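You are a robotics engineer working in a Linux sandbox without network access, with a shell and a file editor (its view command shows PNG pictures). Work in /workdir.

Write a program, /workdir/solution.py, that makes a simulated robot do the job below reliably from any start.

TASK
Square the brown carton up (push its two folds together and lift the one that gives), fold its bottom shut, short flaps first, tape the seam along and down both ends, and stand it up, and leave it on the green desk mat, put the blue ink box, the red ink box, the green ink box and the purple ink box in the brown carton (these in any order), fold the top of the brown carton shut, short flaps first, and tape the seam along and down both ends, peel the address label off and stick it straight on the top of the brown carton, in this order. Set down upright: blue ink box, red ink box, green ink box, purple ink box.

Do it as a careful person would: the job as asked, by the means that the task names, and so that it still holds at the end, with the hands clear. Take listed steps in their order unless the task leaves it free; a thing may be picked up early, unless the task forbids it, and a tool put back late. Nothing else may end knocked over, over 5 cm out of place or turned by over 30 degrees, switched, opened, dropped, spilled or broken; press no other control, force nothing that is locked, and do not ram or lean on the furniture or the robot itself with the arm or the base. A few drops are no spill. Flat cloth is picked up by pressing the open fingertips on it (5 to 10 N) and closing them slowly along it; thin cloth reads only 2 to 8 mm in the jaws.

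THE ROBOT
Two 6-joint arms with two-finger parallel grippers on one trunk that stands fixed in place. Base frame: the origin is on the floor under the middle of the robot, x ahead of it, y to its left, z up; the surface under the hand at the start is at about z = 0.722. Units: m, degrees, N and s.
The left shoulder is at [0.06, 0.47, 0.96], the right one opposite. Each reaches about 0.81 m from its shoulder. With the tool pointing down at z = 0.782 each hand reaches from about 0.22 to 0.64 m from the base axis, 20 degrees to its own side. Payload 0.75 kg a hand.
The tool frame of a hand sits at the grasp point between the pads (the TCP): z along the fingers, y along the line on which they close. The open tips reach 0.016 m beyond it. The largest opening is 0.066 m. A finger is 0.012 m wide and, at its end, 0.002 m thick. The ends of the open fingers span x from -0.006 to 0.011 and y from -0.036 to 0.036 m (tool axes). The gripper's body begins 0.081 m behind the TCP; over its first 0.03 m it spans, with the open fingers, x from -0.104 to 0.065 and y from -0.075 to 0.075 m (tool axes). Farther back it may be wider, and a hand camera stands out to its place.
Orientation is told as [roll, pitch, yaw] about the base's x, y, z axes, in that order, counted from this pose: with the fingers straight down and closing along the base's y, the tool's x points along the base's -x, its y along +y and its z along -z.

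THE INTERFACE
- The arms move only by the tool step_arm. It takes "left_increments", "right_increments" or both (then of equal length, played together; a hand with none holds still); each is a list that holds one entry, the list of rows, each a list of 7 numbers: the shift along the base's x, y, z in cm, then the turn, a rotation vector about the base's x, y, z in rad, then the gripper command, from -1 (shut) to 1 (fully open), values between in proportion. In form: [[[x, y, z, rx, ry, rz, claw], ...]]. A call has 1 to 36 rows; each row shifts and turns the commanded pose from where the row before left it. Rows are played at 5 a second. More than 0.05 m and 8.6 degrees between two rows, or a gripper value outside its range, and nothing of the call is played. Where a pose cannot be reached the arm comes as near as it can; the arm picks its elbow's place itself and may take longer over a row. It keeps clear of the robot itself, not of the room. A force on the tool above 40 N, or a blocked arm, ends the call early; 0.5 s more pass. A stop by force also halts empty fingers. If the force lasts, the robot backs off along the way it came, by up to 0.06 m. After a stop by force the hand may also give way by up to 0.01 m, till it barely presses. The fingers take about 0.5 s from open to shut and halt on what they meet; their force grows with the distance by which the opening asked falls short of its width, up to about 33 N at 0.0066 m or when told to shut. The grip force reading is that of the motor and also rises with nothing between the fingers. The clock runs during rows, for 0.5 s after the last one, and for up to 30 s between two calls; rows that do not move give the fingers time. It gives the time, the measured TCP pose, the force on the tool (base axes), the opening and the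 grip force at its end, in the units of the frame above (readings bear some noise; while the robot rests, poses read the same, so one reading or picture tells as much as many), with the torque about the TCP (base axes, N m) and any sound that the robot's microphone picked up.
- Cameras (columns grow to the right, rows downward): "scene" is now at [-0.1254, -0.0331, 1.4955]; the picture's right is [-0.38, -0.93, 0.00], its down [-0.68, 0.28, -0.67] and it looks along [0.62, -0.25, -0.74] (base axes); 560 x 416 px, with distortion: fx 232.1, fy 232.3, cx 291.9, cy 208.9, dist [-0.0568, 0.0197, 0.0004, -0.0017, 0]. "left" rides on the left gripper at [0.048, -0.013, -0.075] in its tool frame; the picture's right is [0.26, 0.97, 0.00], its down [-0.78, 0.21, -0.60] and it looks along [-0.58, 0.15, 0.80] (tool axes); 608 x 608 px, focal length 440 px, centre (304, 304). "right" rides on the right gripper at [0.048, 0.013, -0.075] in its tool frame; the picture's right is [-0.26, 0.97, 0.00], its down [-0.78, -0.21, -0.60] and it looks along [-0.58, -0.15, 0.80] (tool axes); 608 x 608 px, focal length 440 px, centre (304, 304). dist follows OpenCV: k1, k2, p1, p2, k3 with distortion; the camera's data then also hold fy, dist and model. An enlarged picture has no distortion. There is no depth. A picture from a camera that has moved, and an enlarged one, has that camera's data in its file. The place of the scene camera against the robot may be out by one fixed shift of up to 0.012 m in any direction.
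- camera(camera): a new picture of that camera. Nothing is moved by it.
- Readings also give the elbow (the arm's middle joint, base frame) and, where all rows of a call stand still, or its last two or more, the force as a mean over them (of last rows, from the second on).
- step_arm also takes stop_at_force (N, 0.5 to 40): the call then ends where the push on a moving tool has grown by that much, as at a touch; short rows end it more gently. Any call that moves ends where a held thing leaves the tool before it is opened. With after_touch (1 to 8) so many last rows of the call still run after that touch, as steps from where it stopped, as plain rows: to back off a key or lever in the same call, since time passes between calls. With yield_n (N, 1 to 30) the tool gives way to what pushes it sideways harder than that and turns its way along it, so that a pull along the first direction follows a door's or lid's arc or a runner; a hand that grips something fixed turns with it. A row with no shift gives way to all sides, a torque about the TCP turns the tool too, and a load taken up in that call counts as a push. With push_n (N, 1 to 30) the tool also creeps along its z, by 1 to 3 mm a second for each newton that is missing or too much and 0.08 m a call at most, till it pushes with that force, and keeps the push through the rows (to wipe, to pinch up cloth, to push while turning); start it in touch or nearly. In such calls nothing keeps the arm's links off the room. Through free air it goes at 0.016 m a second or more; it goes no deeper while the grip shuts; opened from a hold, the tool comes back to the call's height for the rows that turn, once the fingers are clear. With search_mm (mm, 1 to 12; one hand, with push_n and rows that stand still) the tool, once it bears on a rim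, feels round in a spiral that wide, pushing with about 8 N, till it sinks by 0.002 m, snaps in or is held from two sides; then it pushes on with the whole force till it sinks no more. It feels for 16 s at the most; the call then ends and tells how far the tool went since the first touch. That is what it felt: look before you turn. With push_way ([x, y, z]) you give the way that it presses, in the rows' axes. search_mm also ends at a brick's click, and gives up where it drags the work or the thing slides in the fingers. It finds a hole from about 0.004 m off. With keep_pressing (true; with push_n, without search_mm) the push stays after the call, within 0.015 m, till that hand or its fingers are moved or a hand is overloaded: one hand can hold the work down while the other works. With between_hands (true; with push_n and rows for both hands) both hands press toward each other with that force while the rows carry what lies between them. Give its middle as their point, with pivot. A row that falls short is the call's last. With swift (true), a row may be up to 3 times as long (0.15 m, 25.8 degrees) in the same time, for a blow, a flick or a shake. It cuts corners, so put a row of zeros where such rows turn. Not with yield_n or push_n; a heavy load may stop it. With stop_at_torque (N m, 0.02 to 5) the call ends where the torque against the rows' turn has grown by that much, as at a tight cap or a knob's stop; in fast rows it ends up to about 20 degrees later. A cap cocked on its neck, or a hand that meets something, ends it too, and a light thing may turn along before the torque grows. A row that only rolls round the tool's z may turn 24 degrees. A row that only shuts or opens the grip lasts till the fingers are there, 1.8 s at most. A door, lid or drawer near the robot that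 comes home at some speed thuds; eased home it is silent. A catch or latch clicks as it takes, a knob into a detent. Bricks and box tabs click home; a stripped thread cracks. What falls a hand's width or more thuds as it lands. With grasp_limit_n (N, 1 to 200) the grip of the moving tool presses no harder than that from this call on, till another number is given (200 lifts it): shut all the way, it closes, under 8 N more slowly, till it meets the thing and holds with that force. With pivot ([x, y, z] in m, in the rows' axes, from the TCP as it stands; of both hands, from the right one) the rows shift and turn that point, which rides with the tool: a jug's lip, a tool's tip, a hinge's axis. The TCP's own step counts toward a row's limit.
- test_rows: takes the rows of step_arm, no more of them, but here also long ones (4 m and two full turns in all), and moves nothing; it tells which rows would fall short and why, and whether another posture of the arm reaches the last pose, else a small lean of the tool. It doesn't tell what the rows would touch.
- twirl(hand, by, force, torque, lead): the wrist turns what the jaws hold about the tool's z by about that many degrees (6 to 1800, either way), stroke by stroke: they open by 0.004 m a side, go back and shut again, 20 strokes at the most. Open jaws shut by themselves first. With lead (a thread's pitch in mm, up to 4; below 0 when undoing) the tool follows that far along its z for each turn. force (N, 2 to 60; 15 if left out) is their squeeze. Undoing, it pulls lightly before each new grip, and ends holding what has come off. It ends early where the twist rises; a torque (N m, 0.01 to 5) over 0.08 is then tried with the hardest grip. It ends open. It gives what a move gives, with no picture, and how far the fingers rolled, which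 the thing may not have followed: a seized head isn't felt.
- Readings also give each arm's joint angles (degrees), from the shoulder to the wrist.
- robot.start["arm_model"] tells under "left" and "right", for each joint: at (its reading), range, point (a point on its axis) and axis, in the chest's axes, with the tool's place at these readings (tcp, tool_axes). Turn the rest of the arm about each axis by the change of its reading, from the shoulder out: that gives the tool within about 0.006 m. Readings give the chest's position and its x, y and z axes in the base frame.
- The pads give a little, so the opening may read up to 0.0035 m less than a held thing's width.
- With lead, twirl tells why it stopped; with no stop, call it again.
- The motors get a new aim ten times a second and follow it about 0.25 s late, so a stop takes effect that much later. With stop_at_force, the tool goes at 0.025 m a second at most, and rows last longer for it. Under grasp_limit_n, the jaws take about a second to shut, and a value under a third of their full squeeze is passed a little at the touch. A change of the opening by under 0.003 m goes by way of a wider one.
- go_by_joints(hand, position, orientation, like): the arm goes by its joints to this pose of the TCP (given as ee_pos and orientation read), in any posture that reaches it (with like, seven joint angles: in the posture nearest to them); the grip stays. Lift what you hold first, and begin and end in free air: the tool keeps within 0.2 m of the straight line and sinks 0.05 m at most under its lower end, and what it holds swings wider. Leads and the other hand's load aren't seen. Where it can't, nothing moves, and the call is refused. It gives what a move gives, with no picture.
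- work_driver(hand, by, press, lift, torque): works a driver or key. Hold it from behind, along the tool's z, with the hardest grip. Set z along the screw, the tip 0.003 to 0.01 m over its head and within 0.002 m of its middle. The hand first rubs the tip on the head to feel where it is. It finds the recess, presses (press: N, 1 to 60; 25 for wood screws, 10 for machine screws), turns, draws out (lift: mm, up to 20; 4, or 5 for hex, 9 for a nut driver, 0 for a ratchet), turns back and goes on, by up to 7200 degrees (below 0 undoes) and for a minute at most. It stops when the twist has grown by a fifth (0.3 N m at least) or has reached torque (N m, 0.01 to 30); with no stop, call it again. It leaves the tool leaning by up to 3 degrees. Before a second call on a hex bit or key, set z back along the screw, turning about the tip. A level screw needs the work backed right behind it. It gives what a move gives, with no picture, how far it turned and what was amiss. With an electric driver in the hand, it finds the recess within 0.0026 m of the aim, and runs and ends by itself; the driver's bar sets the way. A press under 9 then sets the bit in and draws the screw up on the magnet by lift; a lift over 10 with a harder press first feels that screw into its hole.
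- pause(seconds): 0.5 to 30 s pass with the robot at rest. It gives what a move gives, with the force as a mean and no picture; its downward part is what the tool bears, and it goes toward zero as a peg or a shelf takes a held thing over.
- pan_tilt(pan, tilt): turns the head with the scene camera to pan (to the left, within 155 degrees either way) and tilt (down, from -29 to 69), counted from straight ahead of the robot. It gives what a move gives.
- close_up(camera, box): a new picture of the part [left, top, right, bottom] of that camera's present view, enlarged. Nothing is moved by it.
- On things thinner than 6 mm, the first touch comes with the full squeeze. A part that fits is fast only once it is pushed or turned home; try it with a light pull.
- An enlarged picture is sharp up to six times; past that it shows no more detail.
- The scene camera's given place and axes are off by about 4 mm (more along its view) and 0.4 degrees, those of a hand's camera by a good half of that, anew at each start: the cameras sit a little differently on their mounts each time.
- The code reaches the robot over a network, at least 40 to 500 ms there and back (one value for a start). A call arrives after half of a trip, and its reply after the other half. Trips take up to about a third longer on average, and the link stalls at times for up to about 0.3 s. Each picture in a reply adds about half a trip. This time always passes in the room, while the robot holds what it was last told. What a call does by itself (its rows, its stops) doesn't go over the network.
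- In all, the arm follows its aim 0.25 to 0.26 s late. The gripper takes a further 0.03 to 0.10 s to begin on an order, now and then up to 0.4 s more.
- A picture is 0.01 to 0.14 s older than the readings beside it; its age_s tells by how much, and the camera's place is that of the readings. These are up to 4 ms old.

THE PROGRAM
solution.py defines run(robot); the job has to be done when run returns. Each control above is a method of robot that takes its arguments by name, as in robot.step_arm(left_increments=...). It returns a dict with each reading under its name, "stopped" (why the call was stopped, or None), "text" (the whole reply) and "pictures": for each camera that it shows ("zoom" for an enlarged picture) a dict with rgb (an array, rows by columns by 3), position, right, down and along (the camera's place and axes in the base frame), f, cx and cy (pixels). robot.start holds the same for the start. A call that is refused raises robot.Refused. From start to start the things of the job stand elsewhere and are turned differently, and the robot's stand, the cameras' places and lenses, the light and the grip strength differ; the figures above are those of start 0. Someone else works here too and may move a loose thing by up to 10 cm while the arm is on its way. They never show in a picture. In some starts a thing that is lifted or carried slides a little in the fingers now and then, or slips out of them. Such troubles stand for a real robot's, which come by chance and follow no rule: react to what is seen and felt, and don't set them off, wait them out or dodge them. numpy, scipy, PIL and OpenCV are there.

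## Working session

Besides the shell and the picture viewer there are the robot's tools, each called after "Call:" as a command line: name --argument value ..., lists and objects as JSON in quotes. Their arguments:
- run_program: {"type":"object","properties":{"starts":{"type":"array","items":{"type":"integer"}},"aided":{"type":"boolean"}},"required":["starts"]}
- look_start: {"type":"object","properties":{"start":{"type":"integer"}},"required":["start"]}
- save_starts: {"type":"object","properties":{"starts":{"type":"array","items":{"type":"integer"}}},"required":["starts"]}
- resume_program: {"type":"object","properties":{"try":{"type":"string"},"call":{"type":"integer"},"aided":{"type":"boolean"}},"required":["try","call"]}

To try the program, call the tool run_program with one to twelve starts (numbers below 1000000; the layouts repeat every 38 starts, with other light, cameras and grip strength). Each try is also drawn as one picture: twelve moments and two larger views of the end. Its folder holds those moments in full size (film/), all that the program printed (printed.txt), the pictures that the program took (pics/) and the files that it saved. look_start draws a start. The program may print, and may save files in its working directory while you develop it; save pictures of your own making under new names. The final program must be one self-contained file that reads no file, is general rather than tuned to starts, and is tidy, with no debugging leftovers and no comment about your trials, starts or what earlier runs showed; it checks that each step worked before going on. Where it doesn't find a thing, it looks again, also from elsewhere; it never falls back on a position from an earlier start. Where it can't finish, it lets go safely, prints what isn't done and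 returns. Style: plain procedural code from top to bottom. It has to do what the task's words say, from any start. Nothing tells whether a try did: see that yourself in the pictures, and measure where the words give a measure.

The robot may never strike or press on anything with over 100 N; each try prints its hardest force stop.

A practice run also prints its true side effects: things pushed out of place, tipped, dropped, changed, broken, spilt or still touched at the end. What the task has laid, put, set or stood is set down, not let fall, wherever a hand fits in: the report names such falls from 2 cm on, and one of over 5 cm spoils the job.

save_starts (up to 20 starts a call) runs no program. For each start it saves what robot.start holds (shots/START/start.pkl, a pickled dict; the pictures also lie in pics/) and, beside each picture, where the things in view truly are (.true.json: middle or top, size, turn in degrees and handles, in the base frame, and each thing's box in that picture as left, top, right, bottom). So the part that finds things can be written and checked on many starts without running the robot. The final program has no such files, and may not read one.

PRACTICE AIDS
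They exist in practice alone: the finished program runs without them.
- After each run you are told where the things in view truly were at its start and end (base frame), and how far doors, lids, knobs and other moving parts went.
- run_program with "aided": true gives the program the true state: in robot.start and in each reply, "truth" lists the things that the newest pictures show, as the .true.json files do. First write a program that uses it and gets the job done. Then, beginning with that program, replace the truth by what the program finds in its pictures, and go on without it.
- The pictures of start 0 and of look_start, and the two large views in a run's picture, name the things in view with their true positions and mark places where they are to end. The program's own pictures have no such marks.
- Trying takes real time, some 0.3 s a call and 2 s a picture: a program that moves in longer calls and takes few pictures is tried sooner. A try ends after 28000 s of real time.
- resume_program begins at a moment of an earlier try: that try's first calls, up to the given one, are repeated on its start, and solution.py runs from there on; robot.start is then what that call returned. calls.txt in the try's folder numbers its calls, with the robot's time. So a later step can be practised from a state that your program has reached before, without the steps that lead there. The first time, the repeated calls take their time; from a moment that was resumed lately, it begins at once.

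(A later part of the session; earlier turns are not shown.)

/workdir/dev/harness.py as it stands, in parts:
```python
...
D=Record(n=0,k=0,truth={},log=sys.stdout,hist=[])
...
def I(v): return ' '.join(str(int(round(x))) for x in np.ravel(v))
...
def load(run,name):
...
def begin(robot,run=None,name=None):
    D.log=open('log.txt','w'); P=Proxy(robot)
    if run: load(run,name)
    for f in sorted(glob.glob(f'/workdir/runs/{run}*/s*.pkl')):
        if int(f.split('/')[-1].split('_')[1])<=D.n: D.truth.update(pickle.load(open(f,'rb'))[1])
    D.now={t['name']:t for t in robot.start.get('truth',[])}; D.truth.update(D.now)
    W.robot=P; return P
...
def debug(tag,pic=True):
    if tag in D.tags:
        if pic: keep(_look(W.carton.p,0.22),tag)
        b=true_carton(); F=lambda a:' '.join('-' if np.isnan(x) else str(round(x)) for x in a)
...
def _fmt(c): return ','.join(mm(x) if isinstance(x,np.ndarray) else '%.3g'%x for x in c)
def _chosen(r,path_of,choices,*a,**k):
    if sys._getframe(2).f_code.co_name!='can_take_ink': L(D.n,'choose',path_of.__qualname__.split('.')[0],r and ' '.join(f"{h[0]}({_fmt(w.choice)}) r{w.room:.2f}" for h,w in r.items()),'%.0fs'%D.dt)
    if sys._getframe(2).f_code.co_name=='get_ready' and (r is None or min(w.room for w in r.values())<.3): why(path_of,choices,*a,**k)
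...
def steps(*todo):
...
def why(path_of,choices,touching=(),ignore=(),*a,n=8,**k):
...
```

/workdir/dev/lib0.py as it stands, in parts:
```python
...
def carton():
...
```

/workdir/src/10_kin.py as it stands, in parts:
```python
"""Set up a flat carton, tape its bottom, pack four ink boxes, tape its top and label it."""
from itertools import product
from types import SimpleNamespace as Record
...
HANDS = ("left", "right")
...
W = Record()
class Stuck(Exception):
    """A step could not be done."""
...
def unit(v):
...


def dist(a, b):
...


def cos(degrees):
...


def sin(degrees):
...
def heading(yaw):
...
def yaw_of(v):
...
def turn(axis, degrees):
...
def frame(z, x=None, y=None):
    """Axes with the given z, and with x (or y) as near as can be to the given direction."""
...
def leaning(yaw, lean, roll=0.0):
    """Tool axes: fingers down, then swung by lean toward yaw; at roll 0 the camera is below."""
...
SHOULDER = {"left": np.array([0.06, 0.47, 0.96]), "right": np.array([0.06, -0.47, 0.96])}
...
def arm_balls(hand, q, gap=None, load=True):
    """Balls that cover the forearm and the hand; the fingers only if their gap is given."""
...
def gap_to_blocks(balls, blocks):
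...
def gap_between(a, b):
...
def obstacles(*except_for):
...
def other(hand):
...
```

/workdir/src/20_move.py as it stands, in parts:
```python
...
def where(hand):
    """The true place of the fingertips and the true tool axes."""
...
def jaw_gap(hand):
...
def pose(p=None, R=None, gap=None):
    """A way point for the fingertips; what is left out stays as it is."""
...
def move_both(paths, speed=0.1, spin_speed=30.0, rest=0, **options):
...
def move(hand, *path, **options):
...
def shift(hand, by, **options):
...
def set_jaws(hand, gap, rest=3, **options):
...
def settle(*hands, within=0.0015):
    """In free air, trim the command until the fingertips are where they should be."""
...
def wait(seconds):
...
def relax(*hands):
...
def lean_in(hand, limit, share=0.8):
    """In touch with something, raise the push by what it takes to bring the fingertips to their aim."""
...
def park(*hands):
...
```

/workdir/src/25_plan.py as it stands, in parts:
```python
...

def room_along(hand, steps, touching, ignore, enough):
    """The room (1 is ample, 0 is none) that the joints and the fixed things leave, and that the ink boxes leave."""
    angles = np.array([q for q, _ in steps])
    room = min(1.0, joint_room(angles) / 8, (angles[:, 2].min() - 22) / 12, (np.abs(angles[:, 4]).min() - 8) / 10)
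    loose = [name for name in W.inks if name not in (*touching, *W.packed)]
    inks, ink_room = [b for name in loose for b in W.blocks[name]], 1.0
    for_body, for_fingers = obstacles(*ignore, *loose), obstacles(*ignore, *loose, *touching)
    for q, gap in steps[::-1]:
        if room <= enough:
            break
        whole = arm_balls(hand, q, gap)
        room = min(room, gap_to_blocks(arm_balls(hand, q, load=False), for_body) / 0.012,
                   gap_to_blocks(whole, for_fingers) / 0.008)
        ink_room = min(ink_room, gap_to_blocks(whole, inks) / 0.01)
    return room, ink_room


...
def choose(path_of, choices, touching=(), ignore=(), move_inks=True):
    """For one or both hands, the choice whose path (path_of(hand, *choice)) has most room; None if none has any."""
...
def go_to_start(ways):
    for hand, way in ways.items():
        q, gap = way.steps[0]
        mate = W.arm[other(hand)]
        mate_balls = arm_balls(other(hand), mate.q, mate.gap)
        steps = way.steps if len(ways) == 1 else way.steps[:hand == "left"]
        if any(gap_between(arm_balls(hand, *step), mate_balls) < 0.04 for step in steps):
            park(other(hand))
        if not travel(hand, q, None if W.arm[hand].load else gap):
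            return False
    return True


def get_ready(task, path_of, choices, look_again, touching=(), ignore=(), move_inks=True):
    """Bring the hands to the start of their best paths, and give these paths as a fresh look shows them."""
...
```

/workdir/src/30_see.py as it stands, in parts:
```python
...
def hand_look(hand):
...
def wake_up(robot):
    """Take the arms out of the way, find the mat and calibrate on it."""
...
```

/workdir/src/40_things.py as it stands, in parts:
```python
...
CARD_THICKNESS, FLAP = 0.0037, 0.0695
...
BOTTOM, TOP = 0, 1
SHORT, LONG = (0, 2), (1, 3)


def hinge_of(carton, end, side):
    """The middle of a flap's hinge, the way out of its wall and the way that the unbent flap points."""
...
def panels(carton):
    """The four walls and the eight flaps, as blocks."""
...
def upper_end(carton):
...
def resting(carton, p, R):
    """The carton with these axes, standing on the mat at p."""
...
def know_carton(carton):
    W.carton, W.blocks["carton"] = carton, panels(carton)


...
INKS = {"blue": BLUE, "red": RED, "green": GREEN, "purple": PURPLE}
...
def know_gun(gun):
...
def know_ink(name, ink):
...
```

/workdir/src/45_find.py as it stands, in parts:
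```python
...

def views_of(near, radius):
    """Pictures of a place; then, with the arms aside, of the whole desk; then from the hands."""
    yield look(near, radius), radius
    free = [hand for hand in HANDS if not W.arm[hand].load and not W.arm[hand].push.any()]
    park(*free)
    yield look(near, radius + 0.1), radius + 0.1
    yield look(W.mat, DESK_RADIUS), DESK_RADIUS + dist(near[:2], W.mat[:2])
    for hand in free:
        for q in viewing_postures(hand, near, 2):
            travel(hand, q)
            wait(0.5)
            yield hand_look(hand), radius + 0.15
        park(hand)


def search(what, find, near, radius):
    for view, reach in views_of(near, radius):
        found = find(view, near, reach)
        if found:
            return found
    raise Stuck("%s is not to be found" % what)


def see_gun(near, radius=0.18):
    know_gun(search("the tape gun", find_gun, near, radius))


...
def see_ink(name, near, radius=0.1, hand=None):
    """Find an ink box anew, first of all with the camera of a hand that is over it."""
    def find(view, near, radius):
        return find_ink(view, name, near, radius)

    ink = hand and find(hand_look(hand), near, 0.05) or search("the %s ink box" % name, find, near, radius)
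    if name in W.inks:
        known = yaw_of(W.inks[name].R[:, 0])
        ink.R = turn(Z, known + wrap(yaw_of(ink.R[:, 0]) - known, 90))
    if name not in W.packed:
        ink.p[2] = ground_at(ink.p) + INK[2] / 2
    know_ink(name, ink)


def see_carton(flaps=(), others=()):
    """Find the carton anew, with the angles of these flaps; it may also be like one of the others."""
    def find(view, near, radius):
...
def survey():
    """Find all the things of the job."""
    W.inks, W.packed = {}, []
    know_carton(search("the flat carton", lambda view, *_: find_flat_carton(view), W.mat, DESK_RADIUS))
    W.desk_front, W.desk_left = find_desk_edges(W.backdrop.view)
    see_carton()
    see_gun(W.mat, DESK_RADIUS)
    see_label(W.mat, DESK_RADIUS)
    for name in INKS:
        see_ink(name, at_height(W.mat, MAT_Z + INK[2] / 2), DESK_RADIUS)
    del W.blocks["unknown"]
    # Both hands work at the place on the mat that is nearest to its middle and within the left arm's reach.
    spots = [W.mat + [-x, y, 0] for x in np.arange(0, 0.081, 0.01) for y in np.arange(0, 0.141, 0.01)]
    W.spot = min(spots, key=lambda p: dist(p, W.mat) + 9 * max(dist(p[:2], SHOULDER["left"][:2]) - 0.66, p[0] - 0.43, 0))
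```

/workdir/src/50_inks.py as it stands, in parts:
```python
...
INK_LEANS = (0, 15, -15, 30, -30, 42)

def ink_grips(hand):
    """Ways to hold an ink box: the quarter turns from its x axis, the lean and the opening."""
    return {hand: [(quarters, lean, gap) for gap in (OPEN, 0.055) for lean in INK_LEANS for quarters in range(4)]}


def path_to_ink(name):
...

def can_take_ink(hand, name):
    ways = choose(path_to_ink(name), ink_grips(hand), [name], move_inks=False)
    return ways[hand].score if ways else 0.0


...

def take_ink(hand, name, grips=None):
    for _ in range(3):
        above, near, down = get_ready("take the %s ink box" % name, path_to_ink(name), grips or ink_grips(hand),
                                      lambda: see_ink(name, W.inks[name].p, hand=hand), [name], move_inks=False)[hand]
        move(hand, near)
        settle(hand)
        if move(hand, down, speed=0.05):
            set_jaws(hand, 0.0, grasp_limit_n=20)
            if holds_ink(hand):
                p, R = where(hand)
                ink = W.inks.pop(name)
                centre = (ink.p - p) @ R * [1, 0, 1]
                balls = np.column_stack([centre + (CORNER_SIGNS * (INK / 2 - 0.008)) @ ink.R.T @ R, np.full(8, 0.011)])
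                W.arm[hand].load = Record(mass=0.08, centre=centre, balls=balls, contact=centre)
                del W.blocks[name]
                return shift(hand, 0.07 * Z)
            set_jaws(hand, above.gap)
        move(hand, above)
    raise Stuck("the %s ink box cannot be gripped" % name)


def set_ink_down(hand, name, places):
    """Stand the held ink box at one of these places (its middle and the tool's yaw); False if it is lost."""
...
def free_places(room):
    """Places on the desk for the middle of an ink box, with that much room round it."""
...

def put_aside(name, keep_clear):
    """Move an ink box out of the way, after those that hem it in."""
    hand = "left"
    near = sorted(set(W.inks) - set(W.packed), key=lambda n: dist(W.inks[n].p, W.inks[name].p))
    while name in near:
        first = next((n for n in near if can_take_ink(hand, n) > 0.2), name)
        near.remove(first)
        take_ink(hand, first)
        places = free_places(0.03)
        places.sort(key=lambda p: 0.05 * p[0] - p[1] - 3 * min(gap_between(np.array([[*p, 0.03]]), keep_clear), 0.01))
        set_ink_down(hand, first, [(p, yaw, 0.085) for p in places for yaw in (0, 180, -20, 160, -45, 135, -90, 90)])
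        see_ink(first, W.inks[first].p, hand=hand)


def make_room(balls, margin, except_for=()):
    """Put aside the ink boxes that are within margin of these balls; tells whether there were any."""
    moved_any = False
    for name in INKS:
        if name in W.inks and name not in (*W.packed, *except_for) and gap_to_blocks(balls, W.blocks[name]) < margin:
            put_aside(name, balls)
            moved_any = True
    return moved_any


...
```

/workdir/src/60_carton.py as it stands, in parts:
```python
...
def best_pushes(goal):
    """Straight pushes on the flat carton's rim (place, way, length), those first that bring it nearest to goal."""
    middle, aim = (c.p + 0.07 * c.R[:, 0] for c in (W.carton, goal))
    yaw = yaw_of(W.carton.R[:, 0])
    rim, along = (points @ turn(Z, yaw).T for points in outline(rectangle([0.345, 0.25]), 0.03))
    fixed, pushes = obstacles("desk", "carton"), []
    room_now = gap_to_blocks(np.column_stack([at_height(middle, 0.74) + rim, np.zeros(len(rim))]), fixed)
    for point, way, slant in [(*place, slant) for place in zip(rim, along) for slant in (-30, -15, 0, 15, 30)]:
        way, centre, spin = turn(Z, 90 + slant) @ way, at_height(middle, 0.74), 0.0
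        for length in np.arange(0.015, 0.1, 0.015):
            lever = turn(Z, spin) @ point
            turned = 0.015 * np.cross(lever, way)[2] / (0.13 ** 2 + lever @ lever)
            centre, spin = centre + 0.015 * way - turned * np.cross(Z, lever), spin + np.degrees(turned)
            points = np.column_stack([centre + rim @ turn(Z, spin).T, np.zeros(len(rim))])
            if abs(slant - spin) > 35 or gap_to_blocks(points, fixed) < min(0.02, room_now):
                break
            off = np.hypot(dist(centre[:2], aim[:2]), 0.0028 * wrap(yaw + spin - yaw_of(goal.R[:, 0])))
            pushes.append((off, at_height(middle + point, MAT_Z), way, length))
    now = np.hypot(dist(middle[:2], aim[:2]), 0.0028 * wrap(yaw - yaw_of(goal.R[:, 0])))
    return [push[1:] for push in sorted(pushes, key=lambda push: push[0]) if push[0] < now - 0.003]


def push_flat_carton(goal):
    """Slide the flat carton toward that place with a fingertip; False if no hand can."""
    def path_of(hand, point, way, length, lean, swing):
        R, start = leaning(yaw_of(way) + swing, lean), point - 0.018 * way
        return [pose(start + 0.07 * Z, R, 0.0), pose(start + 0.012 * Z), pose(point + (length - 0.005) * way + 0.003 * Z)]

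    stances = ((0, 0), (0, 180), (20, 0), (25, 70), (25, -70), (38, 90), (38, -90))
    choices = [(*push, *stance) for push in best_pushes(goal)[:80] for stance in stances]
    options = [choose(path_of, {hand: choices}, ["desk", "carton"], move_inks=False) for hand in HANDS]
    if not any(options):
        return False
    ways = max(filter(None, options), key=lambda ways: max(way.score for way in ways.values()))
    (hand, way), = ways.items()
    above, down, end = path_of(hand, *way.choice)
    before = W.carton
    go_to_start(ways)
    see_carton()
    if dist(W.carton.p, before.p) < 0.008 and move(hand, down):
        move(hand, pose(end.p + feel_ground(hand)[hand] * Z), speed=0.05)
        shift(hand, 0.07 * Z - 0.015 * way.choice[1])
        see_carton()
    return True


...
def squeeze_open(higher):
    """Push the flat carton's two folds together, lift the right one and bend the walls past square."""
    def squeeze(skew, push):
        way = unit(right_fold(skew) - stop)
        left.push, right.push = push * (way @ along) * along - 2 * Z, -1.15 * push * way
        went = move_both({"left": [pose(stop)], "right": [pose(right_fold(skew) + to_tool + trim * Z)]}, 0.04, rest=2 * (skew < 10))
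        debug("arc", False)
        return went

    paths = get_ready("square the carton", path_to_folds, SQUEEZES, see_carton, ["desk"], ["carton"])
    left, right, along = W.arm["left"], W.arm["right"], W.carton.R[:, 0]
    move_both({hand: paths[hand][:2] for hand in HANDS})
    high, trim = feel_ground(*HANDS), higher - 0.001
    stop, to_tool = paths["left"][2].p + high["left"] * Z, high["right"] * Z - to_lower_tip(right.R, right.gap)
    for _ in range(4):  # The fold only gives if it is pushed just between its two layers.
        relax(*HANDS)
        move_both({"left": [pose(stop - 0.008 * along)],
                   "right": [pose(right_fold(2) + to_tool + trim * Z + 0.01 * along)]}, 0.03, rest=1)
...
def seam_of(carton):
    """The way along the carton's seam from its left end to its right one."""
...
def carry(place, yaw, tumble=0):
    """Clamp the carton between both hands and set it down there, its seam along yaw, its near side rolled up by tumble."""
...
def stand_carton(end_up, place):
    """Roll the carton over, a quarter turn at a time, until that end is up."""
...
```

```bash
cd /workdir; python3 - <<'E'
import re
def sub(f,a,b,n=1):
    s=open(f).read(); assert s.count(a)>=1,(f,a); s=s.replace(a,b) if n==0 else s.replace(a,b,n); open(f,'w').write(s)
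sub('src/40_things.py','''SHORT, LONG = (0, 2), (1, 3)
''','''SHORT, LONG = (0, 2), (1, 3)
CARTON = ["walls", SHORT, LONG]  # Its parts as obstacles.
''')
sub('src/40_things.py','''    W.carton, W.blocks["carton"] = carton, panels(carton)
''','''    W.carton, parts = carton, panels(carton)
    W.blocks.update({"walls": parts[:4], SHORT: parts[4:6] + parts[8:10], LONG: parts[6:8] + parts[10:]})
''')
sub('src/60_carton.py','obstacles("desk", "carton")','obstacles("desk", *CARTON)')
sub('src/60_carton.py','["desk", "carton"]','["desk", *CARTON]')
sub('src/60_carton.py','["carton"]','CARTON',0)
sub('src/45_find.py','''def views_of(near, radius):
    """Pictures of a place; then, with the arms aside, of the whole desk; then from the hands."""
''','''def views_of(near, radius, hand):
    """Pictures of a place, first from a hand that is over it; then, with the arms aside, of the whole desk."""
    if hand:
        yield hand_look(hand), radius / 2
''')
sub('src/45_find.py','''def search(what, find, near, radius):
    for view, reach in views_of(near, radius):''','''def search(what, find, near, radius, hand=None):
    for view, reach in views_of(near, radius, hand):''')
sub('src/45_find.py','''def see_gun(near, radius=0.18):
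    know_gun(search("the tape gun", find_gun, near, radius))''','''def see_gun(near, radius=0.18, hand=None):
    know_gun(search("the tape gun", find_gun, near, radius, hand))''')
sub('src/45_find.py','''    """Find an ink box anew, first of all with the camera of a hand that is over it."""
''','')
sub('src/45_find.py','''hand and find(hand_look(hand), near, 0.05) or search("the %s ink box" % name, find, near, radius)''','''search("the %s ink box" % name, find, near, radius, hand)''')
sub('src/45_find.py','''p[0] - 0.43, 0))
''','''p[0] - 0.43, 0))
    W.yaw = yaw_of(W.spot - SHOULDER["right"]) - 78
''')
sub('src/50_inks.py','''def ink_grips(hand):''','''def ink_grips(hand, leans):''')
sub('src/50_inks.py','''for lean in INK_LEANS for''','''for lean in leans for''')
sub('src/50_inks.py','''def can_take_ink(hand, name):
    ways = choose(path_to_ink(name), ink_grips(hand), [name], move_inks=False)
    return ways[hand].score if ways else 0.0
''','''def can_take_ink(hand, name, leans=INK_LEANS):
    ways = choose(path_to_ink(name), ink_grips(hand, leans), [name], move_inks=False)
    return ways[hand].room if ways else 0.0


def could_take_ink(hand, name, leans, place, yaw):
    """The room that the hand would have to take the ink box if it stood there."""
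    load, W.arm[hand].load = W.arm[hand].load, None
    know_ink(name, Record(p=place, R=turn(Z, yaw)))
    room = can_take_ink(hand, name, leans)
    W.arm[hand].load = load
    del W.inks[name], W.blocks[name]
    return room
''')
sub('src/50_inks.py','def take_ink(hand, name, grips=None):','def take_ink(hand, name, leans=INK_LEANS):')
sub('src/50_inks.py','grips or ink_grips(hand),','ink_grips(hand, leans),')
s=open('src/50_inks.py').read()
a=s.index('def put_aside'); b=s.index('def make_room')
s=s[:a]+'''def bring_ink(name, taker, leans=INK_LEANS):
    """Move an ink box, with either hand, until the taker can take it with one of these leans."""
    def unhandy(p):
        beyond = {hand: max(dist(p[:2], SHOULDER[hand][:2]) - 0.54, 0) for hand in HANDS}
        room = gap_to_blocks(np.array([[*p, 0], [*(p + 0.11 * Z), 0.02]]), obstacles("desk"))
        return 2 * beyond[taker] + 0.3 * beyond[giver] + 5 * max(beyond[giver] - far, 0) - min(room, 0.1)

    for _ in range(4):
        if can_take_ink(taker, name, leans) > 0.3:
            return
        giver = taker if can_take_ink(taker, name) > 0.3 else other(taker)
        take_ink(giver, name, (30, -30, 15, -15, 42, 0))
        far = 0.03 + 0.2 * np.linalg.norm(W.arm[giver].R[:2, 2])
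        spots = [(p, yaw) for p in sorted(free_places(0.04), key=unhandy)[:60:2] for yaw in (0, 30, 60)]
        for wanted in (leans, INK_LEANS):
            good = list(islice((spot for spot in spots if could_take_ink(taker, name, wanted, *spot) > 0.7), 12))
            if good:
                break
        set_ink_down(giver, name, [(p, yaw + 90 * i, 0.085) for p, yaw in good + spots for i in range(4)])
        see_ink(name, W.inks[name].p, hand=giver)


def put_aside(name, keep_clear):
    """Move an ink box out of the way, after those that hem it in."""
    apart = {n: dist(W.inks[n].p, W.inks[name].p) for n in W.inks if n not in W.packed}
    near = [n for n in sorted(apart, key=apart.get) if apart[n] < 0.13]
    while name in near:
        first = next((n for hand in HANDS for n in near if can_take_ink(hand, n) > 0.3), name)
        near.remove(first)
        bring_ink(first, "left")
        take_ink("left", first)
        places = free_places(0.03)
        places.sort(key=lambda p: 0.05 * p[0] - p[1] - 3 * min(gap_between(np.array([[*p, 0.03]]), keep_clear), 0.01))
        set_ink_down("left", first, [(p, yaw, 0.085) for p in places for yaw in (0, 180, -20, 160, -45, 135, -90, 90)])
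        see_ink(first, W.inks[first].p, hand="left")


'''+s[b:]
open('src/50_inks.py','w').write(s)
sub('src/10_kin.py','from itertools import product','from itertools import islice, product')
open('src/65_flaps.py','w').write('''# ---------------------------------------------------------------- the flaps

def flap_angles(sides):
    return W.carton.flaps[upper_end(W.carton), list(sides)]


def bend_flaps(sides, goal, seconds):
    """With a fingertip on each, bend two opposite flaps to that angle (outward if negative) and hold them there."""
    way, depth = np.sign(goal), 0.0275 if goal > 100 else 0.0145

    def side_of(hand):
        by_nearness = sorted(sides, key=lambda side: hinge_of(W.carton, TOP, side)[0][1])
        return by_nearness[hand == "left"]

    def on_flap(hand, angle, share, swing, roll):
        hinge, out, up = hinge_of(W.carton, upper_end(W.carton), side_of(hand))
        along = np.cross(out, up)
        lean = share * np.interp(angle, [0, 90, 135, 165], [50, 35, 20, 12])
        touch = turn(along, way * max(way * angle, 24 - way * lean))  # At first the finger's slope meets the flap's edge.
        p = hinge + FLAP * turn(along, angle) @ up + touch @ ((CARD_THICKNESS / 2 + 0.0037 * way) * out - depth * up)
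        return pose(p, frame(sin(swing) * along - cos(swing) * turn(along, -lean) @ up, y=roll * out), 0.0)

    def path_of(hand, *choice):
        start = flap_angles([side_of(hand)])[0]
        count = int(abs(goal - flap_angles(sides).mean()) / 9) + 2
        path = [on_flap(hand, angle, *choice) for angle in (start - 16 * way, *np.linspace(start, goal, count))]
        beside = path[0].p + 0.02 * (start * way < -20) * hinge_of(W.carton, TOP, side_of(hand))[1]
        return [pose(beside + 0.06 * Z, path[0].R, 0.0), pose(beside, path[0].R)] + path[1:]

    shares = (1, 0.7, 0.4) if way > 0 else (0, -0.3, 0.3)
    choices = [(share, swing, roll) for share in shares for swing in (0, 20, -20, 35, -35, 48, -48) for roll in (1, -1)]
    paths = get_ready("bend the flaps", path_of, dict.fromkeys(HANDS, choices), lambda: see_carton(sides),
                      ["walls", SHORT], [sides])
    move_both({hand: paths[hand][:1] for hand in HANDS})
    settle(*HANDS)
    move_both({hand: paths[hand][1:3] for hand in HANDS}, speed=0.06)
    for i in range(3, len(paths["left"])):
        if not move_both({hand: paths[hand][i:i + 1] for hand in HANDS}, speed=0.04):
            break
        if i % 3 == 0: debug("flaps", False)
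        for hand in HANDS:
            lean_in(hand, 14 if sides == LONG else 8)
    move_both({hand: [pose()] for hand in HANDS})
    wait(seconds)
    debug("flaps")
    relax(*HANDS)
    back = int((i - 2) * 0.55 * goal / (goal - flap_angles(sides).mean()))
    move_both({hand: paths[hand][i:i - back - 1:-1] for hand in HANDS}, speed=0.05)
    move_both({hand: [pose(W.arm[hand].p + 0.02 * way * hinge_of(W.carton, TOP, side_of(hand))[1] + 0.08 * Z)]
               for hand in HANDS})
    W.carton.flaps[upper_end(W.carton), list(sides)] = 0.55 * goal
    know_carton(W.carton)
    see_carton(sides)


def fold_flaps(sides, goal, enough):
    """Bend two flaps over until they stay at that angle at least."""
    for seconds in (15, 30, 30):
        bend_flaps(sides, goal, seconds)
        if (flap_angles(sides) / enough).min() >= 1:
            return
    raise Stuck("the carton's flaps spring back")
''')
sub('dev/harness.py',"if sys._getframe(2).f_code.co_name!='can_take_ink'","if sys._getframe(2).f_code.co_name not in('can_take_ink',)")
E
cat > solution.py <<'E'
import sys; sys.path.insert(0,'/workdir/dev')
from harness import *
def run(robot):
    P=begin(robot); D.tags={'carry','flaps'}
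    steps(('cal',lambda:wake_up(P)),('survey',survey),('square',square_up),('up',lambda:stand_carton(BOTTOM,W.spot)),('yaw',lambda:carry(W.spot,W.yaw)),
      ('short',lambda:fold_flaps(SHORT,160,75)),('long',lambda:fold_flaps(LONG,90,42)))
E
cat > /tmp/t1.py <<'E'
import sys; sys.path.insert(0,'/workdir/dev')
from off import *
import harness as H
class Stop(Exception): pass
def fake(task,path_of,choices,look_again,touching=(),ignore=(),move_inks=True):
    t=time.time(); r=choose(path_of,choices,touching,ignore,move_inks)
    print('  ',task,r and ' '.join(f"{h[0]}({H._fmt(w.choice)}) r{w.room:.2f}" for h,w in r.items()),'%.1fs'%(time.time()-t))
    if r is None: why(path_of,choices,touching,ignore)
    raise Stop
H.get_ready=fake
for s in (0,8,25,34):
    load(f'054_start{s}','survey'); W.blocks.pop('carton')
    for n in INKS: W.blocks.pop(n)
    W.inks={}; W.yaw=yaw_of(W.spot-SHOULDER['right'])-78; print(s,W.mat,W.spot,W.yaw)
    for end,fl,sides,goal in ((0,[0,0,0,0],SHORT,160),(0,[88,0,88,0],LONG,90),(1,[0,0,0,0],SHORT,-60),(1,[-30,0,-30,0],LONG,-100),(1,[-30,-55,-30,-55],SHORT,130),(1,[76,-55,76,-55],LONG,90)):
        f=np.zeros((2,4))+90*end; f[end]=fl
        know_carton(resting(Record(skew=90.,flaps=f),W.spot,turn(Z,W.yaw)@turn(X,180*(1-end))))
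        try: H.bend_flaps(sides,goal,1)
        except Stop: pass
E
python3 /tmp/t1.py
```

```text
0 [ 0.427 -0.188  0.722] [ 0.377 -0.108  0.722] -29.193528770245713
   bend the flaps None 0.7s
   why l (1,0,1)(1, 3)0.3 (1,0,-1)(1, 3)0.3 (1,20,1)reach (1,20,-1)reach (1,-20,1)limit (1,-20,-1)(1, 3)-1.4 (1,35,1)reach (1,35,-1)reach
   why r (1,0,1)reach (1,0,-1)reach (1,20,1)reach (1,20,-1)reach (1,-20,1)(1, 3)-1.7 (1,-20,-1)(1, 3)-1.4 (1,35,1)reach (1,35,-1)reach
   bend the flaps l(1,20,-1) r1.00 r(1,0,-1) r1.00 0.3s
   bend the flaps l(0,-20,-1) r1.00 r(0,-20,-1) r1.00 0.2s
   bend the flaps l(0,48,1) r1.00 r(0,20,-1) r1.00 0.3s
   bend the flaps l(1,0,-1) r1.00 r(1,-20,-1) r1.00 0.8s
   bend the flaps l(1,20,-1) r1.00 r(1,0,-1) r1.00 0.7s
8 [ 0.373 -0.189  0.722] [ 0.333 -0.129  0.722] -26.64822741979424
   bend the flaps l(1,0,-1) r0.33 r(1,0,-1) r0.18 0.9s
   bend the flaps l(1,0,1) r1.00 r(1,0,1) r1.00 0.3s
   bend the flaps l(0,-20,-1) r1.00 r(0,-20,-1) r1.00 0.2s
   bend the flaps l(0,48,1) r1.00 r(0,20,-1) r1.00 0.2s
   bend the flaps l(1,0,-1) r1.00 r(0.7,-20,-1) r1.00 0.8s
   bend the flaps l(1,0,1) r1.00 r(1,20,-1) r1.00 0.6s
25 [ 0.527 -0.087  0.722] [ 0.447 -0.077  0.722] -32.62211940083721
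   bend the flaps None 0.7s
   why l (1,0,1)(1, 3)0.3 (1,0,-1)(1, 3)0.3 (1,20,1)(1, 3)-1.4 (1,20,-1)(1, 3)-1.7 (1,-20,1)(1, 3)-1.7 (1,-20,-1)(1, 3)-1.4 (1,35,1)reach (1,35,-1)reach
   why r (1,0,1)reach (1,0,-1)reach (1,20,1)reach (1,20,-1)reach (1,-20,1)reach (1,-20,-1)reach (1,35,1)reach (1,35,-1)reach
   bend the flaps l(1,20,1) r1.00 r(1,0,-1) r1.00 0.3s
   bend the flaps l(0,-35,-1) r1.00 r(0,-20,-1) r1.00 0.3s
   bend the flaps l(0,35,1) r1.00 r(0,20,1) r1.00 0.3s
   bend the flaps None 0.5s
   why l (1,0,1)J41.0 (1,0,-1)wrist2.1 (1,20,1)(1, 3)1.1 (1,20,-1)(1, 3)-0.5 (1,-20,1)limit (1,-20,-1)wrist-0.7 (1,35,1)reach (1,35,-1)reach
   why r (1,0,1)reach (1,0,-1)reach (1,20,1)reach (1,20,-1)reach (1,-20,1)reach (1,-20,-1)reach (1,35,1)reach (1,35,-1)reach
   bend the flaps l(1,20,1) r1.00 r(1,20,-1) r1.00 0.4s
34 [ 0.522 -0.237  0.722] [ 0.442 -0.097  0.722] -33.73110160098855
   bend the flaps None 0.7s
   why l (1,0,1)(1, 3)0.3 (1,0,-1)(1, 3)0.3 (1,20,1)reach (1,20,-1)reach (1,-20,1)(1, 3)-1.7 (1,-20,-1)(1, 3)-1.4 (1,35,1)reach (1,35,-1)reach
   why r (1,0,1)reach (1,0,-1)reach (1,20,1)reach (1,20,-1)reach (1,-20,1)reach (1,-20,-1)reach (1,35,1)reach (1,35,-1)reach
   bend the flaps l(1,20,1) r1.00 r(1,20,-1) r1.00 0.3s
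   bend the flaps l(0.3,-20,-1) r1.00 r(0,0,-1) r1.00 0.3s
   bend the flaps l(0,48,1) r0.91 r(0,20,-1) r1.00 0.4s
   bend the flaps l(1,0,-1) r1.00 r(0.4,-20,-1) r1.00 0.8s
   bend the flaps l(1,20,1) r1.00 r(1,20,-1) r1.00 0.5s
```

```bash
cd /workdir; cat > tools/ed.py <<'E'
def sub(f,a,b,n=1):
    import glob
    f=glob.glob('/workdir/src/%s*'%f)[0] if len(f)==2 else f
    s=open(f).read(); assert s.count(a)>=1,(f,a); s=s.replace(a,b) if n==0 else s.replace(a,b,n); open(f,'w').write(s)
def between(f,a,b,new):
    import glob
    f=glob.glob('/workdir/src/%s*'%f)[0] if len(f)==2 else f
    s=open(f).read(); i=s.index(a); j=s.index(b,i+1) if b else len(s); open(f,'w').write(s[:i]+new+s[j:])
E
PYTHONPATH=tools python3 - <<'E'
from ed import *
sub('65','angle, share, swing, roll','angle, lean, swing, roll')
sub('65','lean = share * np.interp(angle, [0, 90, 135, 165], [50, 35, 20, 12])','lean = min(lean, np.interp(angle, [0, 90, 135, 165], [50, 35, 20, 12]))')
sub('65','''    shares = (1, 0.7, 0.4) if way > 0 else (0, -0.3, 0.3)
    choices = [(share, swing, roll) for share in shares for''','''    leans = (50, 35, 22, 12) if way > 0 else (0, -15, 15)
    choices = [(lean, swing, roll) for lean in leans for''')
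E
python3 /tmp/t1.py
```

```text
0 [ 0.427 -0.188  0.722] [ 0.377 -0.108  0.722] -29.193528770245713
   bend the flaps None 0.9s
   why l (50,0,1)(1, 3)0.3 (50,0,-1)(1, 3)0.3 (50,20,1)reach (50,20,-1)reach (50,-20,1)limit (50,-20,-1)(1, 3)-1.4 (50,35,1)reach (50,35,-1)reach
   why r (50,0,1)reach (50,0,-1)reach (50,20,1)reach (50,20,-1)reach (50,-20,1)(1, 3)-1.7 (50,-20,-1)(1, 3)-1.4 (50,35,1)reach (50,35,-1)reach
   bend the flaps l(50,20,-1) r1.00 r(50,0,-1) r1.00 0.3s
   bend the flaps l(0,-20,-1) r1.00 r(0,-20,-1) r1.00 0.2s
   bend the flaps l(0,48,1) r1.00 r(0,20,-1) r1.00 0.3s
   bend the flaps l(50,0,-1) r1.00 r(50,-20,-1) r1.00 0.9s
   bend the flaps l(50,20,-1) r1.00 r(50,0,-1) r1.00 0.7s
8 [ 0.373 -0.189  0.722] [ 0.333 -0.129  0.722] -26.64822741979424
   bend the flaps l(50,0,-1) r0.33 r(35,0,-1) r0.33 1.1s
   bend the flaps l(50,0,1) r1.00 r(50,0,1) r1.00 0.3s
   bend the flaps l(0,-20,-1) r1.00 r(0,-20,-1) r1.00 0.2s
   bend the flaps l(0,48,1) r1.00 r(0,20,-1) r1.00 0.2s
   bend the flaps l(50,0,-1) r1.00 r(35,-20,-1) r1.00 0.7s
   bend the flaps l(50,0,1) r1.00 r(50,20,-1) r1.00 0.5s
25 [ 0.527 -0.087  0.722] [ 0.447 -0.077  0.722] -32.62211940083721
   bend the flaps None 0.9s
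   why l (50,0,1)(1, 3)0.3 (50,0,-1)(1, 3)0.3 (50,20,1)(1, 3)-1.4 (50,20,-1)(1, 3)-1.7 (50,-20,1)(1, 3)-1.7 (50,-20,-1)(1, 3)-1.4 (50,35,1)reach (50,35,-1)reach
   why r (50,0,1)reach (50,0,-1)reach (50,20,1)reach (50,20,-1)reach (50,-20,1)reach (50,-20,-1)reach (50,35,1)reach (50,35,-1)reach
   bend the flaps l(50,20,1) r1.00 r(50,0,-1) r1.00 0.3s
   bend the flaps l(0,-35,-1) r1.00 r(0,-20,-1) r1.00 0.3s
   bend the flaps l(0,35,1) r1.00 r(0,20,1) r1.00 0.3s
   bend the flaps l(50,0,-1) r1.00 r(12,-20,-1) r0.90 0.6s
   bend the flaps l(50,20,1) r1.00 r(50,20,-1) r1.00 0.4s
34 [ 0.522 -0.237  0.722] [ 0.442 -0.097  0.722] -33.73110160098855
   bend the flaps None 0.9s
   why l (50,0,1)(1, 3)0.3 (50,0,-1)(1, 3)0.3 (50,20,1)reach (50,20,-1)reach (50,-20,1)(1, 3)-1.7 (50,-20,-1)(1, 3)-1.4 (50,35,1)reach (50,35,-1)reach
   why r (50,0,1)reach (50,0,-1)reach (50,20,1)reach (50,20,-1)reach (50,-20,1)reach (50,-20,-1)reach (50,35,1)reach (50,35,-1)reach
   bend the flaps l(50,20,1) r1.00 r(50,20,-1) r1.00 0.3s
   bend the flaps l(15,-20,-1) r1.00 r(0,0,-1) r1.00 0.3s
   bend the flaps l(0,48,1) r0.91 r(0,20,-1) r1.00 0.3s
   bend the flaps l(50,0,-1) r1.00 r(22,-20,-1) r1.00 0.9s
   bend the flaps l(50,20,1) r1.00 r(50,20,-1) r1.00 0.5s
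```

```bash
cd /workdir; cat > src/70_tape.py <<'E'
# ---------------------------------------------------------------- taping

# The fingertips' place and the tool's axes in the gun's axes; held so, the handle rests against the hand.
GUN_GRIP, GUN_HOLD = np.array([-0.049, -0.0175, -0.018]), leaning(0, 33)
ROLLER_RADIUS = 0.012


def path_to_gun(hand, gap):
    R, p = W.gun.R @ leaning(0, 31), W.gun.p + W.gun.R @ GUN_GRIP
    return [pose(p + 0.1 * Z, R, gap), pose(p + 0.045 * Z, R), pose(p)]


def holds_gun():
    return 0.015 < jaw_gap("right") < 0.032


def take_gun():
    for _ in range(3):
        above, near, down = get_ready("take the tape gun", path_to_gun, {"right": [(0.055,)]},
                                      lambda: see_gun(W.gun.p, hand="right"), ["desk"], ["gun"], False)["right"]
        move("right", near)
        settle("right")
        if move("right", down, speed=0.05, rest=1):
            set_jaws("right", 0.0, rest=5, grasp_limit_n=200)
            if holds_gun():
                balls = np.array([(*(ROLL + 0.027 * heading(yaw)), 0.033) for yaw in range(0, 360, 60)]
                                 + [(0.115, -0.033, 0, 0.036), (-0.09, -0.017, 0, 0.02), (-0.14, -0.017, 0, 0.02)])
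                balls[:, :3] = (balls[:, :3] - GUN_GRIP) @ GUN_HOLD
                W.arm["right"].load = Record(mass=0.4, centre=(0.03 * X - GUN_GRIP) @ GUN_HOLD, balls=balls,
                                             contact=(ROLLER - GUN_GRIP) @ GUN_HOLD)
                del W.blocks["gun"]
                return move("right", pose(above.p), speed=0.05)
            set_jaws("right", above.gap)
        move("right", above)
    raise Stuck("the tape gun cannot be gripped")


def put_gun_back():
    above, near, down = path_to_gun("right", 0.055)
    ways = choose(path_to_gun, {"right": [(0.0,)]}, ["desk"], move_inks=False)
    if not (ways and go_to_start(ways)):
        raise Stuck("the tape gun cannot be put back")
    move("right", pose(down.p + 0.015 * Z, W.gun.R @ GUN_HOLD), speed=0.06)
    settle("right")
    move("right", pose(down.p - 0.001 * Z), speed=0.02, rest=1)
    W.arm["right"].load = None
    move("right", pose(gap=0.022), pose(gap=0.03), pose(gap=above.gap), rest=2)
    move("right", above)
    know_gun(W.gun)
    see_gun(W.gun.p, hand="right")


def on_seam(along, height):
    """The place that far along the seam from the carton's right end, and that high over its shut flaps."""
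    return W.carton.p + (OUTSIDE[0] / 2 - along) * seam_of(W.carton) + (OUTSIDE[2] / 2 + height) * Z


def roller_at(along, height, tilt):
    """The hand's pose with the middle of the gun's roller there, and the handle tilted forward."""
    forward = -seam_of(W.carton)
    gun = turn(np.cross(Z, forward), tilt) @ np.column_stack([-Z, -forward, np.cross(Z, forward)])
    return pose(on_seam(along, height) + gun @ (GUN_GRIP - ROLLER), gun @ GUN_HOLD, 0.0)


def bear_on(hand, aim, push):
    """Press on what is at the aim with that force; gives how far from the aim it is met."""
    arm, off = W.arm[hand], np.zeros(3)
    arm.push, contact = push, arm.load.contact if arm.load else np.zeros(3)
    for _ in range(4):
        move(hand, pose(aim.p + off, aim.R), speed=0.03, rest=2)
        p, R = where(hand)
        error = (p + R @ contact - arm.p - arm.R @ contact) @ unit(push)
        off = off + error * unit(push)
        if abs(error) < 0.001:
            break
    return off


def roll_tape(path, push):
    """Press the roller on and roll it along the path; gives how often the tape was heard to come off the roll."""
    W.heard.clear()
    off = bear_on("right", path[0], push)
    for aim in path:
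        move("right", pose(aim.p + off, aim.R), speed=0.03, rest=1)
        debug("tape")
    relax("right")
    shift("right", -0.012 * unit(push), speed=0.04)
    return W.heard.count("rip")


def hold_flaps_shut():
    """Press both long flaps flat with the left hand's open fingers, one on either side of the seam."""
    def path_of(hand, lean, roll):
        R = leaning(yaw_of(seam_of(W.carton)), lean, roll)
        return [pose(on_seam(0.17, 0.075), R, OPEN), pose(on_seam(0.17, 0.05), R), pose(on_seam(0.17, 0.002))]

    choices = [(lean, roll) for roll in (0, 180) for lean in (55, 48, 62)]
    _, near, down = get_ready("hold the flaps", path_of, {"left": choices}, lambda: see_carton(LONG), ignore=CARTON)["left"]
    move("left", near)
    settle("left")
    bear_on("left", down, -9 * Z)
    W.carton.flaps[upper_end(W.carton)] = 90
    know_carton(W.carton)
    debug("tape")


def tape_from_right_end():
    """Roll the tape up the right end and along the seam."""
    def path_of(hand, tilt, later):
        return [roller_at(-0.04, 0.03, tilt), roller_at(-0.03, -0.065, tilt), roller_at(-ROLLER_RADIUS, -0.065, tilt),
                roller_at(-ROLLER_RADIUS, -0.008, tilt), roller_at(-0.015, 0.022, tilt), roller_at(0.012, 0.022, later),
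                *(roller_at(along, ROLLER_RADIUS, later) for along in (0.012, 0.06, 0.11, 0.15, 0.19)),
                roller_at(0.19, 0.11, later)]

    choices = {"right": [(tilt, later) for tilt in (-10, -20, -30, 0) for later in (-5, -15, 5)]}
    path = get_ready("tape the seam", path_of, choices, lambda: None, CARTON, move_inks=False)["right"]
    move("right", path[1], speed=0.06)
    settle("right")
    rips = roll_tape(path[2:4], -8 * seam_of(W.carton))
    move("right", *path[4:6], speed=0.04)
    rips += roll_tape(path[6:9], -8 * Z)
    relax("left")
    shift("left", 0.04 * Z - 0.04 * seam_of(W.carton))
    park("left")
    rips += roll_tape(path[8:11], -8 * Z)
    move("right", path[11], speed=0.05)
    debug("tape")


def hold_carton_down():
    """Press on the middle of the carton's top from its far side with the left hand."""
    def path_of(hand, swing, lean, roll):
        R, p = leaning(yaw_of(seam_of(W.carton)) - swing, lean, roll), on_seam(0.09, 0.002)
        p = p + 0.03 * np.cross(Z, seam_of(W.carton))
        return [pose(p + 0.06 * Z, R, 0.0), pose(p)]

    choices = [(swing, lean, 0) for swing in (60, 50, 70, 80) for lean in (60, 55, 65)]
    _, down = get_ready("hold the carton", path_of, {"left": choices}, see_carton, CARTON, move_inks=False)["left"]
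    bear_on("left", down, -12 * Z)


def tape_down_left_end():
    """Roll the tape over the last of the seam and down the left end."""
    def path_of(hand, tilt):
        end = OUTSIDE[0] + ROLLER_RADIUS
        return [roller_at(end, 0.07, tilt), roller_at(0.18, 0.025, tilt), roller_at(0.18, ROLLER_RADIUS, tilt),
                roller_at(0.198, ROLLER_RADIUS, tilt), roller_at(end + 0.01, 0.018, tilt), roller_at(end + 0.01, -0.01, tilt),
                roller_at(end, -0.01, tilt), roller_at(end, -0.06, tilt), roller_at(end + 0.04, -0.04, tilt),
                roller_at(end + 0.04, 0.08, tilt)]

    choices = {"right": [(tilt,) for tilt in (55, 50, 62, 70, 46)]}
    path = get_ready("tape the end", path_of, choices, lambda: None, CARTON, move_inks=False)["right"]
    move("right", path[1], speed=0.06)
    settle("right")
    roll_tape(path[2:4], -8 * Z)
    move("right", *path[4:6], speed=0.04)
    roll_tape(path[6:8], 8 * seam_of(W.carton))
    move("right", *path[8:], speed=0.05)
    debug("tape")
    relax("left")
    shift("left", 0.06 * Z)
E
PYTHONPATH=tools python3 - <<'E'
from ed import *
sub('25','''        if any(gap_between(arm_balls(hand, *step), mate_balls) < 0.04 for step in steps):''','''        if not is_busy(other(hand)) and any(gap_between(arm_balls(hand, *step), mate_balls) < 0.04 for step in steps):''')
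sub('25','''def room_along(hand''','''def is_busy(hand):
    return W.arm[hand].push.any()


def room_along(hand''')
sub('25','''    for q, gap in steps[::-1]:''','''    mate = W.arm[other(hand)]
    mate_balls = arm_balls(other(hand), mate.q, mate.gap) if is_busy(other(hand)) else None
    for q, gap in steps[::-1]:''')
sub('25','''        ink_room = min(''','''        if mate_balls is not None:
            room = min(room, gap_between(whole, mate_balls) / 0.015)
        ink_room = min(''')
E
cat > /tmp/t2.py <<'E'
import sys; sys.path.insert(0,'/workdir/dev')
from off import *
import harness as H
class Stop(Exception): pass
def fake(task,path_of,choices,look_again,touching=(),ignore=(),move_inks=True):
    t=time.time(); r=choose(path_of,choices,touching,ignore,move_inks)
    print('  ',task,r and ' '.join(f"{h[0]}({H._fmt(w.choice)}) r{w.room:.2f} {I(w.steps[0][0])} > {I(w.steps[-1][0])}" for h,w in r.items()),'%.1fs'%(time.time()-t))
    if r is None or min(w.room for w in r.values())<.6: why(path_of,choices,touching,ignore)
    for h,w in (r or {}).items(): W.arm[h].q,W.arm[h].gap=w.steps[-1]
    raise Stop
H.get_ready=fake
def T(f):
    try: f()
    except Stop: pass
for s in (0,8,25,34):
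    load(f'054_start{s}','survey'); W.blocks.pop('carton')
    for n in INKS: W.blocks.pop(n)
    W.inks={}; W.yaw=yaw_of(W.spot-SHOULDER['right'])-78+float(sys.argv[1]); print(s,W.mat,W.spot,W.yaw)
    T(take_gun); W.blocks.pop('gun')
    balls = np.array([(*(ROLL + 0.027 * heading(yaw)), 0.033) for yaw in range(0, 360, 60)]+ [(0.115, -0.033, 0, 0.036), (-0.09, -0.017, 0, 0.02), (-0.14, -0.017, 0, 0.02)])
    balls[:, :3] = (balls[:, :3] - GUN_GRIP) @ GUN_HOLD
    W.arm["right"].load = Record(mass=0.4, centre=(0.03 * X - GUN_GRIP) @ GUN_HOLD, balls=balls,contact=(ROLLER - GUN_GRIP) @ GUN_HOLD)
    for end in (0,1):
        f=np.zeros((2,4))+90*end; f[end]=90
        know_carton(resting(Record(skew=90.,flaps=f),W.spot,turn(Z,W.yaw)@turn(X,180*(1-end))))
        relax('left'); T(hold_flaps_shut); T(tape_from_right_end); T(hold_carton_down); W.arm['left'].push=-Z; T(tape_down_left_end)
E
python3 /tmp/t2.py 0
```

```text
0 [ 0.427 -0.188  0.722] [ 0.377 -0.108  0.722] -29.193528770245713
   take the tape gun r(0.055) r0.63 -21 -2 146 63 21 -90 > -21 24 147 140 28 -170 0.0s
   hold the flaps l(55,0) r1.00 -79 27 81 63 46 -85 > -79 33 87 74 41 -100 0.0s
   tape the seam r(-10,-5) r1.00 14 20 68 -130 -56 -57 > 47 -6 86 -161 -42 -20 0.1s
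   hold the carton l(60,60,0) r1.00 -50 35 74 119 -39 -100 > -50 40 77 108 -36 -87 0.0s
   tape the end r(55) r1.00 99 9 95 -78 68 -145 > 103 13 87 -76 73 -148 0.0s
   hold the flaps l(55,0) r1.00 -79 32 86 73 41 -98 > -79 40 88 84 39 -113 0.0s
   tape the seam r(-10,-15) r1.00 14 21 80 -124 -49 -68 > 38 -4 99 -137 -36 -39 0.1s
   hold the carton l(60,60,0) r1.00 -50 40 78 107 -36 -85 > -50 47 78 97 -35 -73 0.0s
   tape the end r(55) r1.00 99 13 102 -84 66 -132 > 103 16 95 -80 70 -136 0.0s
8 [ 0.373 -0.189  0.722] [ 0.333 -0.129  0.722] -26.64822741979424
   take the tape gun r(0.055) r0.73 -21 1 143 63 17 -84 > -21 25 144 137 22 -162 0.0s
   hold the flaps l(55,0) r1.00 -82 30 76 55 55 -86 > -82 35 82 62 49 -98 0.0s
   tape the seam r(-10,-5) r1.00 13 11 82 -125 -60 -59 > 50 -16 96 -160 -45 -15 0.1s
   hold the carton l(60,60,0) r1.00 -52 31 81 109 -30 -99 > -52 36 84 95 -28 -82 0.0s
   tape the end r(55) r1.00 107 4 101 -75 70 -138 > 112 9 93 -74 74 -140 0.0s
   hold the flaps l(48,0) r1.00 -81 35 77 49 51 -85 > -81 41 80 57 45 -96 0.0s
   tape the seam r(-10,-5) r0.95 13 13 92 -119 -54 -71 > 50 -16 109 -154 -33 -23 0.0s
   hold the carton l(60,60,0) r1.00 -52 37 84 93 -28 -81 > -52 43 85 79 -28 -65 0.0s
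   tape the end None 0.1s
   why r (55)deck-2.6 (50)deck-2.3 (62)deck-3.0 (70)deck-3.4 (46)deck-2.1
25 [ 0.527 -0.087  0.722] [ 0.447 -0.077  0.722] -32.62211940083721
   take the tape gun r(0.055) r0.10 2 16 120 26 17 -42 > 2 32 120 109 10 -127 0.0s
   why r (0.055)wrist0.1
   hold the flaps l(55,0) r1.00 -66 24 87 57 34 -72 > -66 30 92 74 29 -92 0.0s
   tape the seam r(-10,-5) r1.00 15 33 47 -136 -61 -48 > 45 7 71 -163 -46 -19 0.0s
   hold the carton l(60,60,0) r1.00 -39 44 57 119 -52 -98 > -39 48 61 113 -48 -88 0.0s
   tape the end r(55) r1.00 90 17 83 -76 60 -153 > 94 22 74 -74 65 -156 0.0s
   hold the flaps l(55,0) r1.00 -66 29 92 73 30 -90 > -66 37 94 92 28 -112 0.0s
   tape the seam r(-10,-5) r1.00 15 32 61 -130 -52 -60 > 45 5 86 -158 -34 -26 0.0s
   hold the carton l(60,60,0) r1.00 -39 49 62 112 -48 -87 > -39 54 63 107 -45 -79 0.0s
   tape the end r(55) r1.00 90 21 91 -84 58 -139 > 94 24 83 -80 63 -143 0.0s
34 [ 0.522 -0.237  0.722] [ 0.442 -0.097  0.722] -33.73110160098855
   take the tape gun r(0.055) r1.00 -19 21 112 39 28 -72 > -19 36 112 67 19 -103 0.0s
   hold the flaps l(55,0) r1.00 -67 26 82 54 36 -69 > -67 32 87 70 31 -88 0.0s
   tape the seam r(-10,-5) r1.00 14 28 55 -136 -62 -48 > 44 3 76 -164 -48 -16 0.0s
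   hold the carton l(60,60,0) r1.00 -40 48 49 121 -52 -102 > -40 52 54 115 -48 -93 0.0s
   tape the end r(55) r1.00 91 15 86 -78 59 -148 > 95 20 77 -76 64 -151 0.0s
   hold the flaps l(55,0) r1.00 -67 32 87 68 31 -86 > -67 39 89 87 29 -107 0.0s
   tape the seam r(-10,-5) r1.00 14 28 68 -129 -54 -60 > 44 2 90 -159 -36 -23 0.0s
   hold the carton l(60,60,0) r1.00 -40 52 54 115 -48 -92 > -40 58 55 109 -45 -84 0.0s
   tape the end r(55) r1.00 91 19 94 -84 57 -135 > 95 23 86 -81 61 -139 0.0s
```

```bash
cd /workdir; PYTHONPATH=tools python3 - <<'E'
from ed import *
between('70','def path_to_gun','def holds_gun','''def path_to_gun(hand, lean, swing=0):
    R, p = W.gun.R @ leaning(swing, lean), W.gun.p + W.gun.R @ turn(Z, swing) @ GUN_GRIP
    return [pose(p + 0.085 * Z, R, 0.055), pose(p + 0.045 * Z, R), pose(p)]


''')
sub('70','{"right": [(0.055,)]},','{"right": [(31,), (22,), (12,), (0,)]},')
sub('70','''    above, near, down = path_to_gun("right", 0.055)
    ways = choose(path_to_gun, {"right": [(0.0,)]}, ["desk"], move_inks=False)
''','''    ways = choose(path_to_gun, {"right": [(33, swing) for swing in (0, 8, -8, 16, -16)]}, ["desk"], move_inks=False)
''')
sub('70','''    move("right", pose(down.p + 0.015 * Z, W.gun.R @ GUN_HOLD), speed=0.06)''','''    above, _, down = path_to_gun("right", *ways["right"].choice)
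    move("right", pose(down.p + 0.015 * Z), speed=0.06)''')
between('45','    spots = [W.mat','    W.yaw','''    spots = [W.mat + [-x, y, 0] for x in np.arange(-0.02, 0.081, 0.01) for y in np.arange(0, 0.141, 0.01)]
    W.spot = min(spots, key=lambda p: dist(p, W.mat) + 9 * max(dist(p[:2], SHOULDER["left"][:2]) - 0.66, abs(p[0] - 0.41) - 0.025, 0))
''')
E
python3 /tmp/t2.py 0 | grep -v 'r1.00'
cat > solution.py <<'E'
import sys; sys.path.insert(0,'/workdir/dev')
from harness import *
def run(robot):
    P=begin(robot); D.tags={'carry','flaps','tape'}
    steps(('cal',lambda:wake_up(P)),('survey',survey),('square',square_up),('up',lambda:stand_carton(BOTTOM,W.spot)),
      ('short',lambda:fold_flaps(SHORT,160,75)),('yaw',lambda:carry(W.spot,W.yaw)),('long',lambda:fold_flaps(LONG,90,42)),
      ('hold',hold_flaps_shut),('gun',take_gun),('strip1',tape_from_right_end),('down',hold_carton_down),('strip2',tape_down_left_end),('back',put_gun_back))
E
```

```text
0 [ 0.427 -0.188  0.722] [ 0.377 -0.108  0.722] -29.193528770245713
   take the tape gun r(12) r0.94 -15 5 134 8 35 -31 > -15 22 135 20 17 -44 0.0s
8 [ 0.373 -0.189  0.722] [ 0.333 -0.129  0.722] -26.64822741979424
   take the tape gun r(31) r0.73 -21 4 144 75 16 -97 > -21 25 144 137 22 -162 0.0s
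   tape the seam r(-10,-5) r0.95 13 13 92 -119 -54 -71 > 50 -16 109 -154 -33 -23 0.0s
   tape the end None 0.1s
   why r (55)deck-2.6 (50)deck-2.3 (62)deck-3.0 (70)deck-3.4 (46)deck-2.1
25 [ 0.527 -0.087  0.722] [ 0.447 -0.077  0.722] -32.62211940083721
34 [ 0.522 -0.237  0.722] [ 0.442 -0.097  0.722] -33.73110160098855
```

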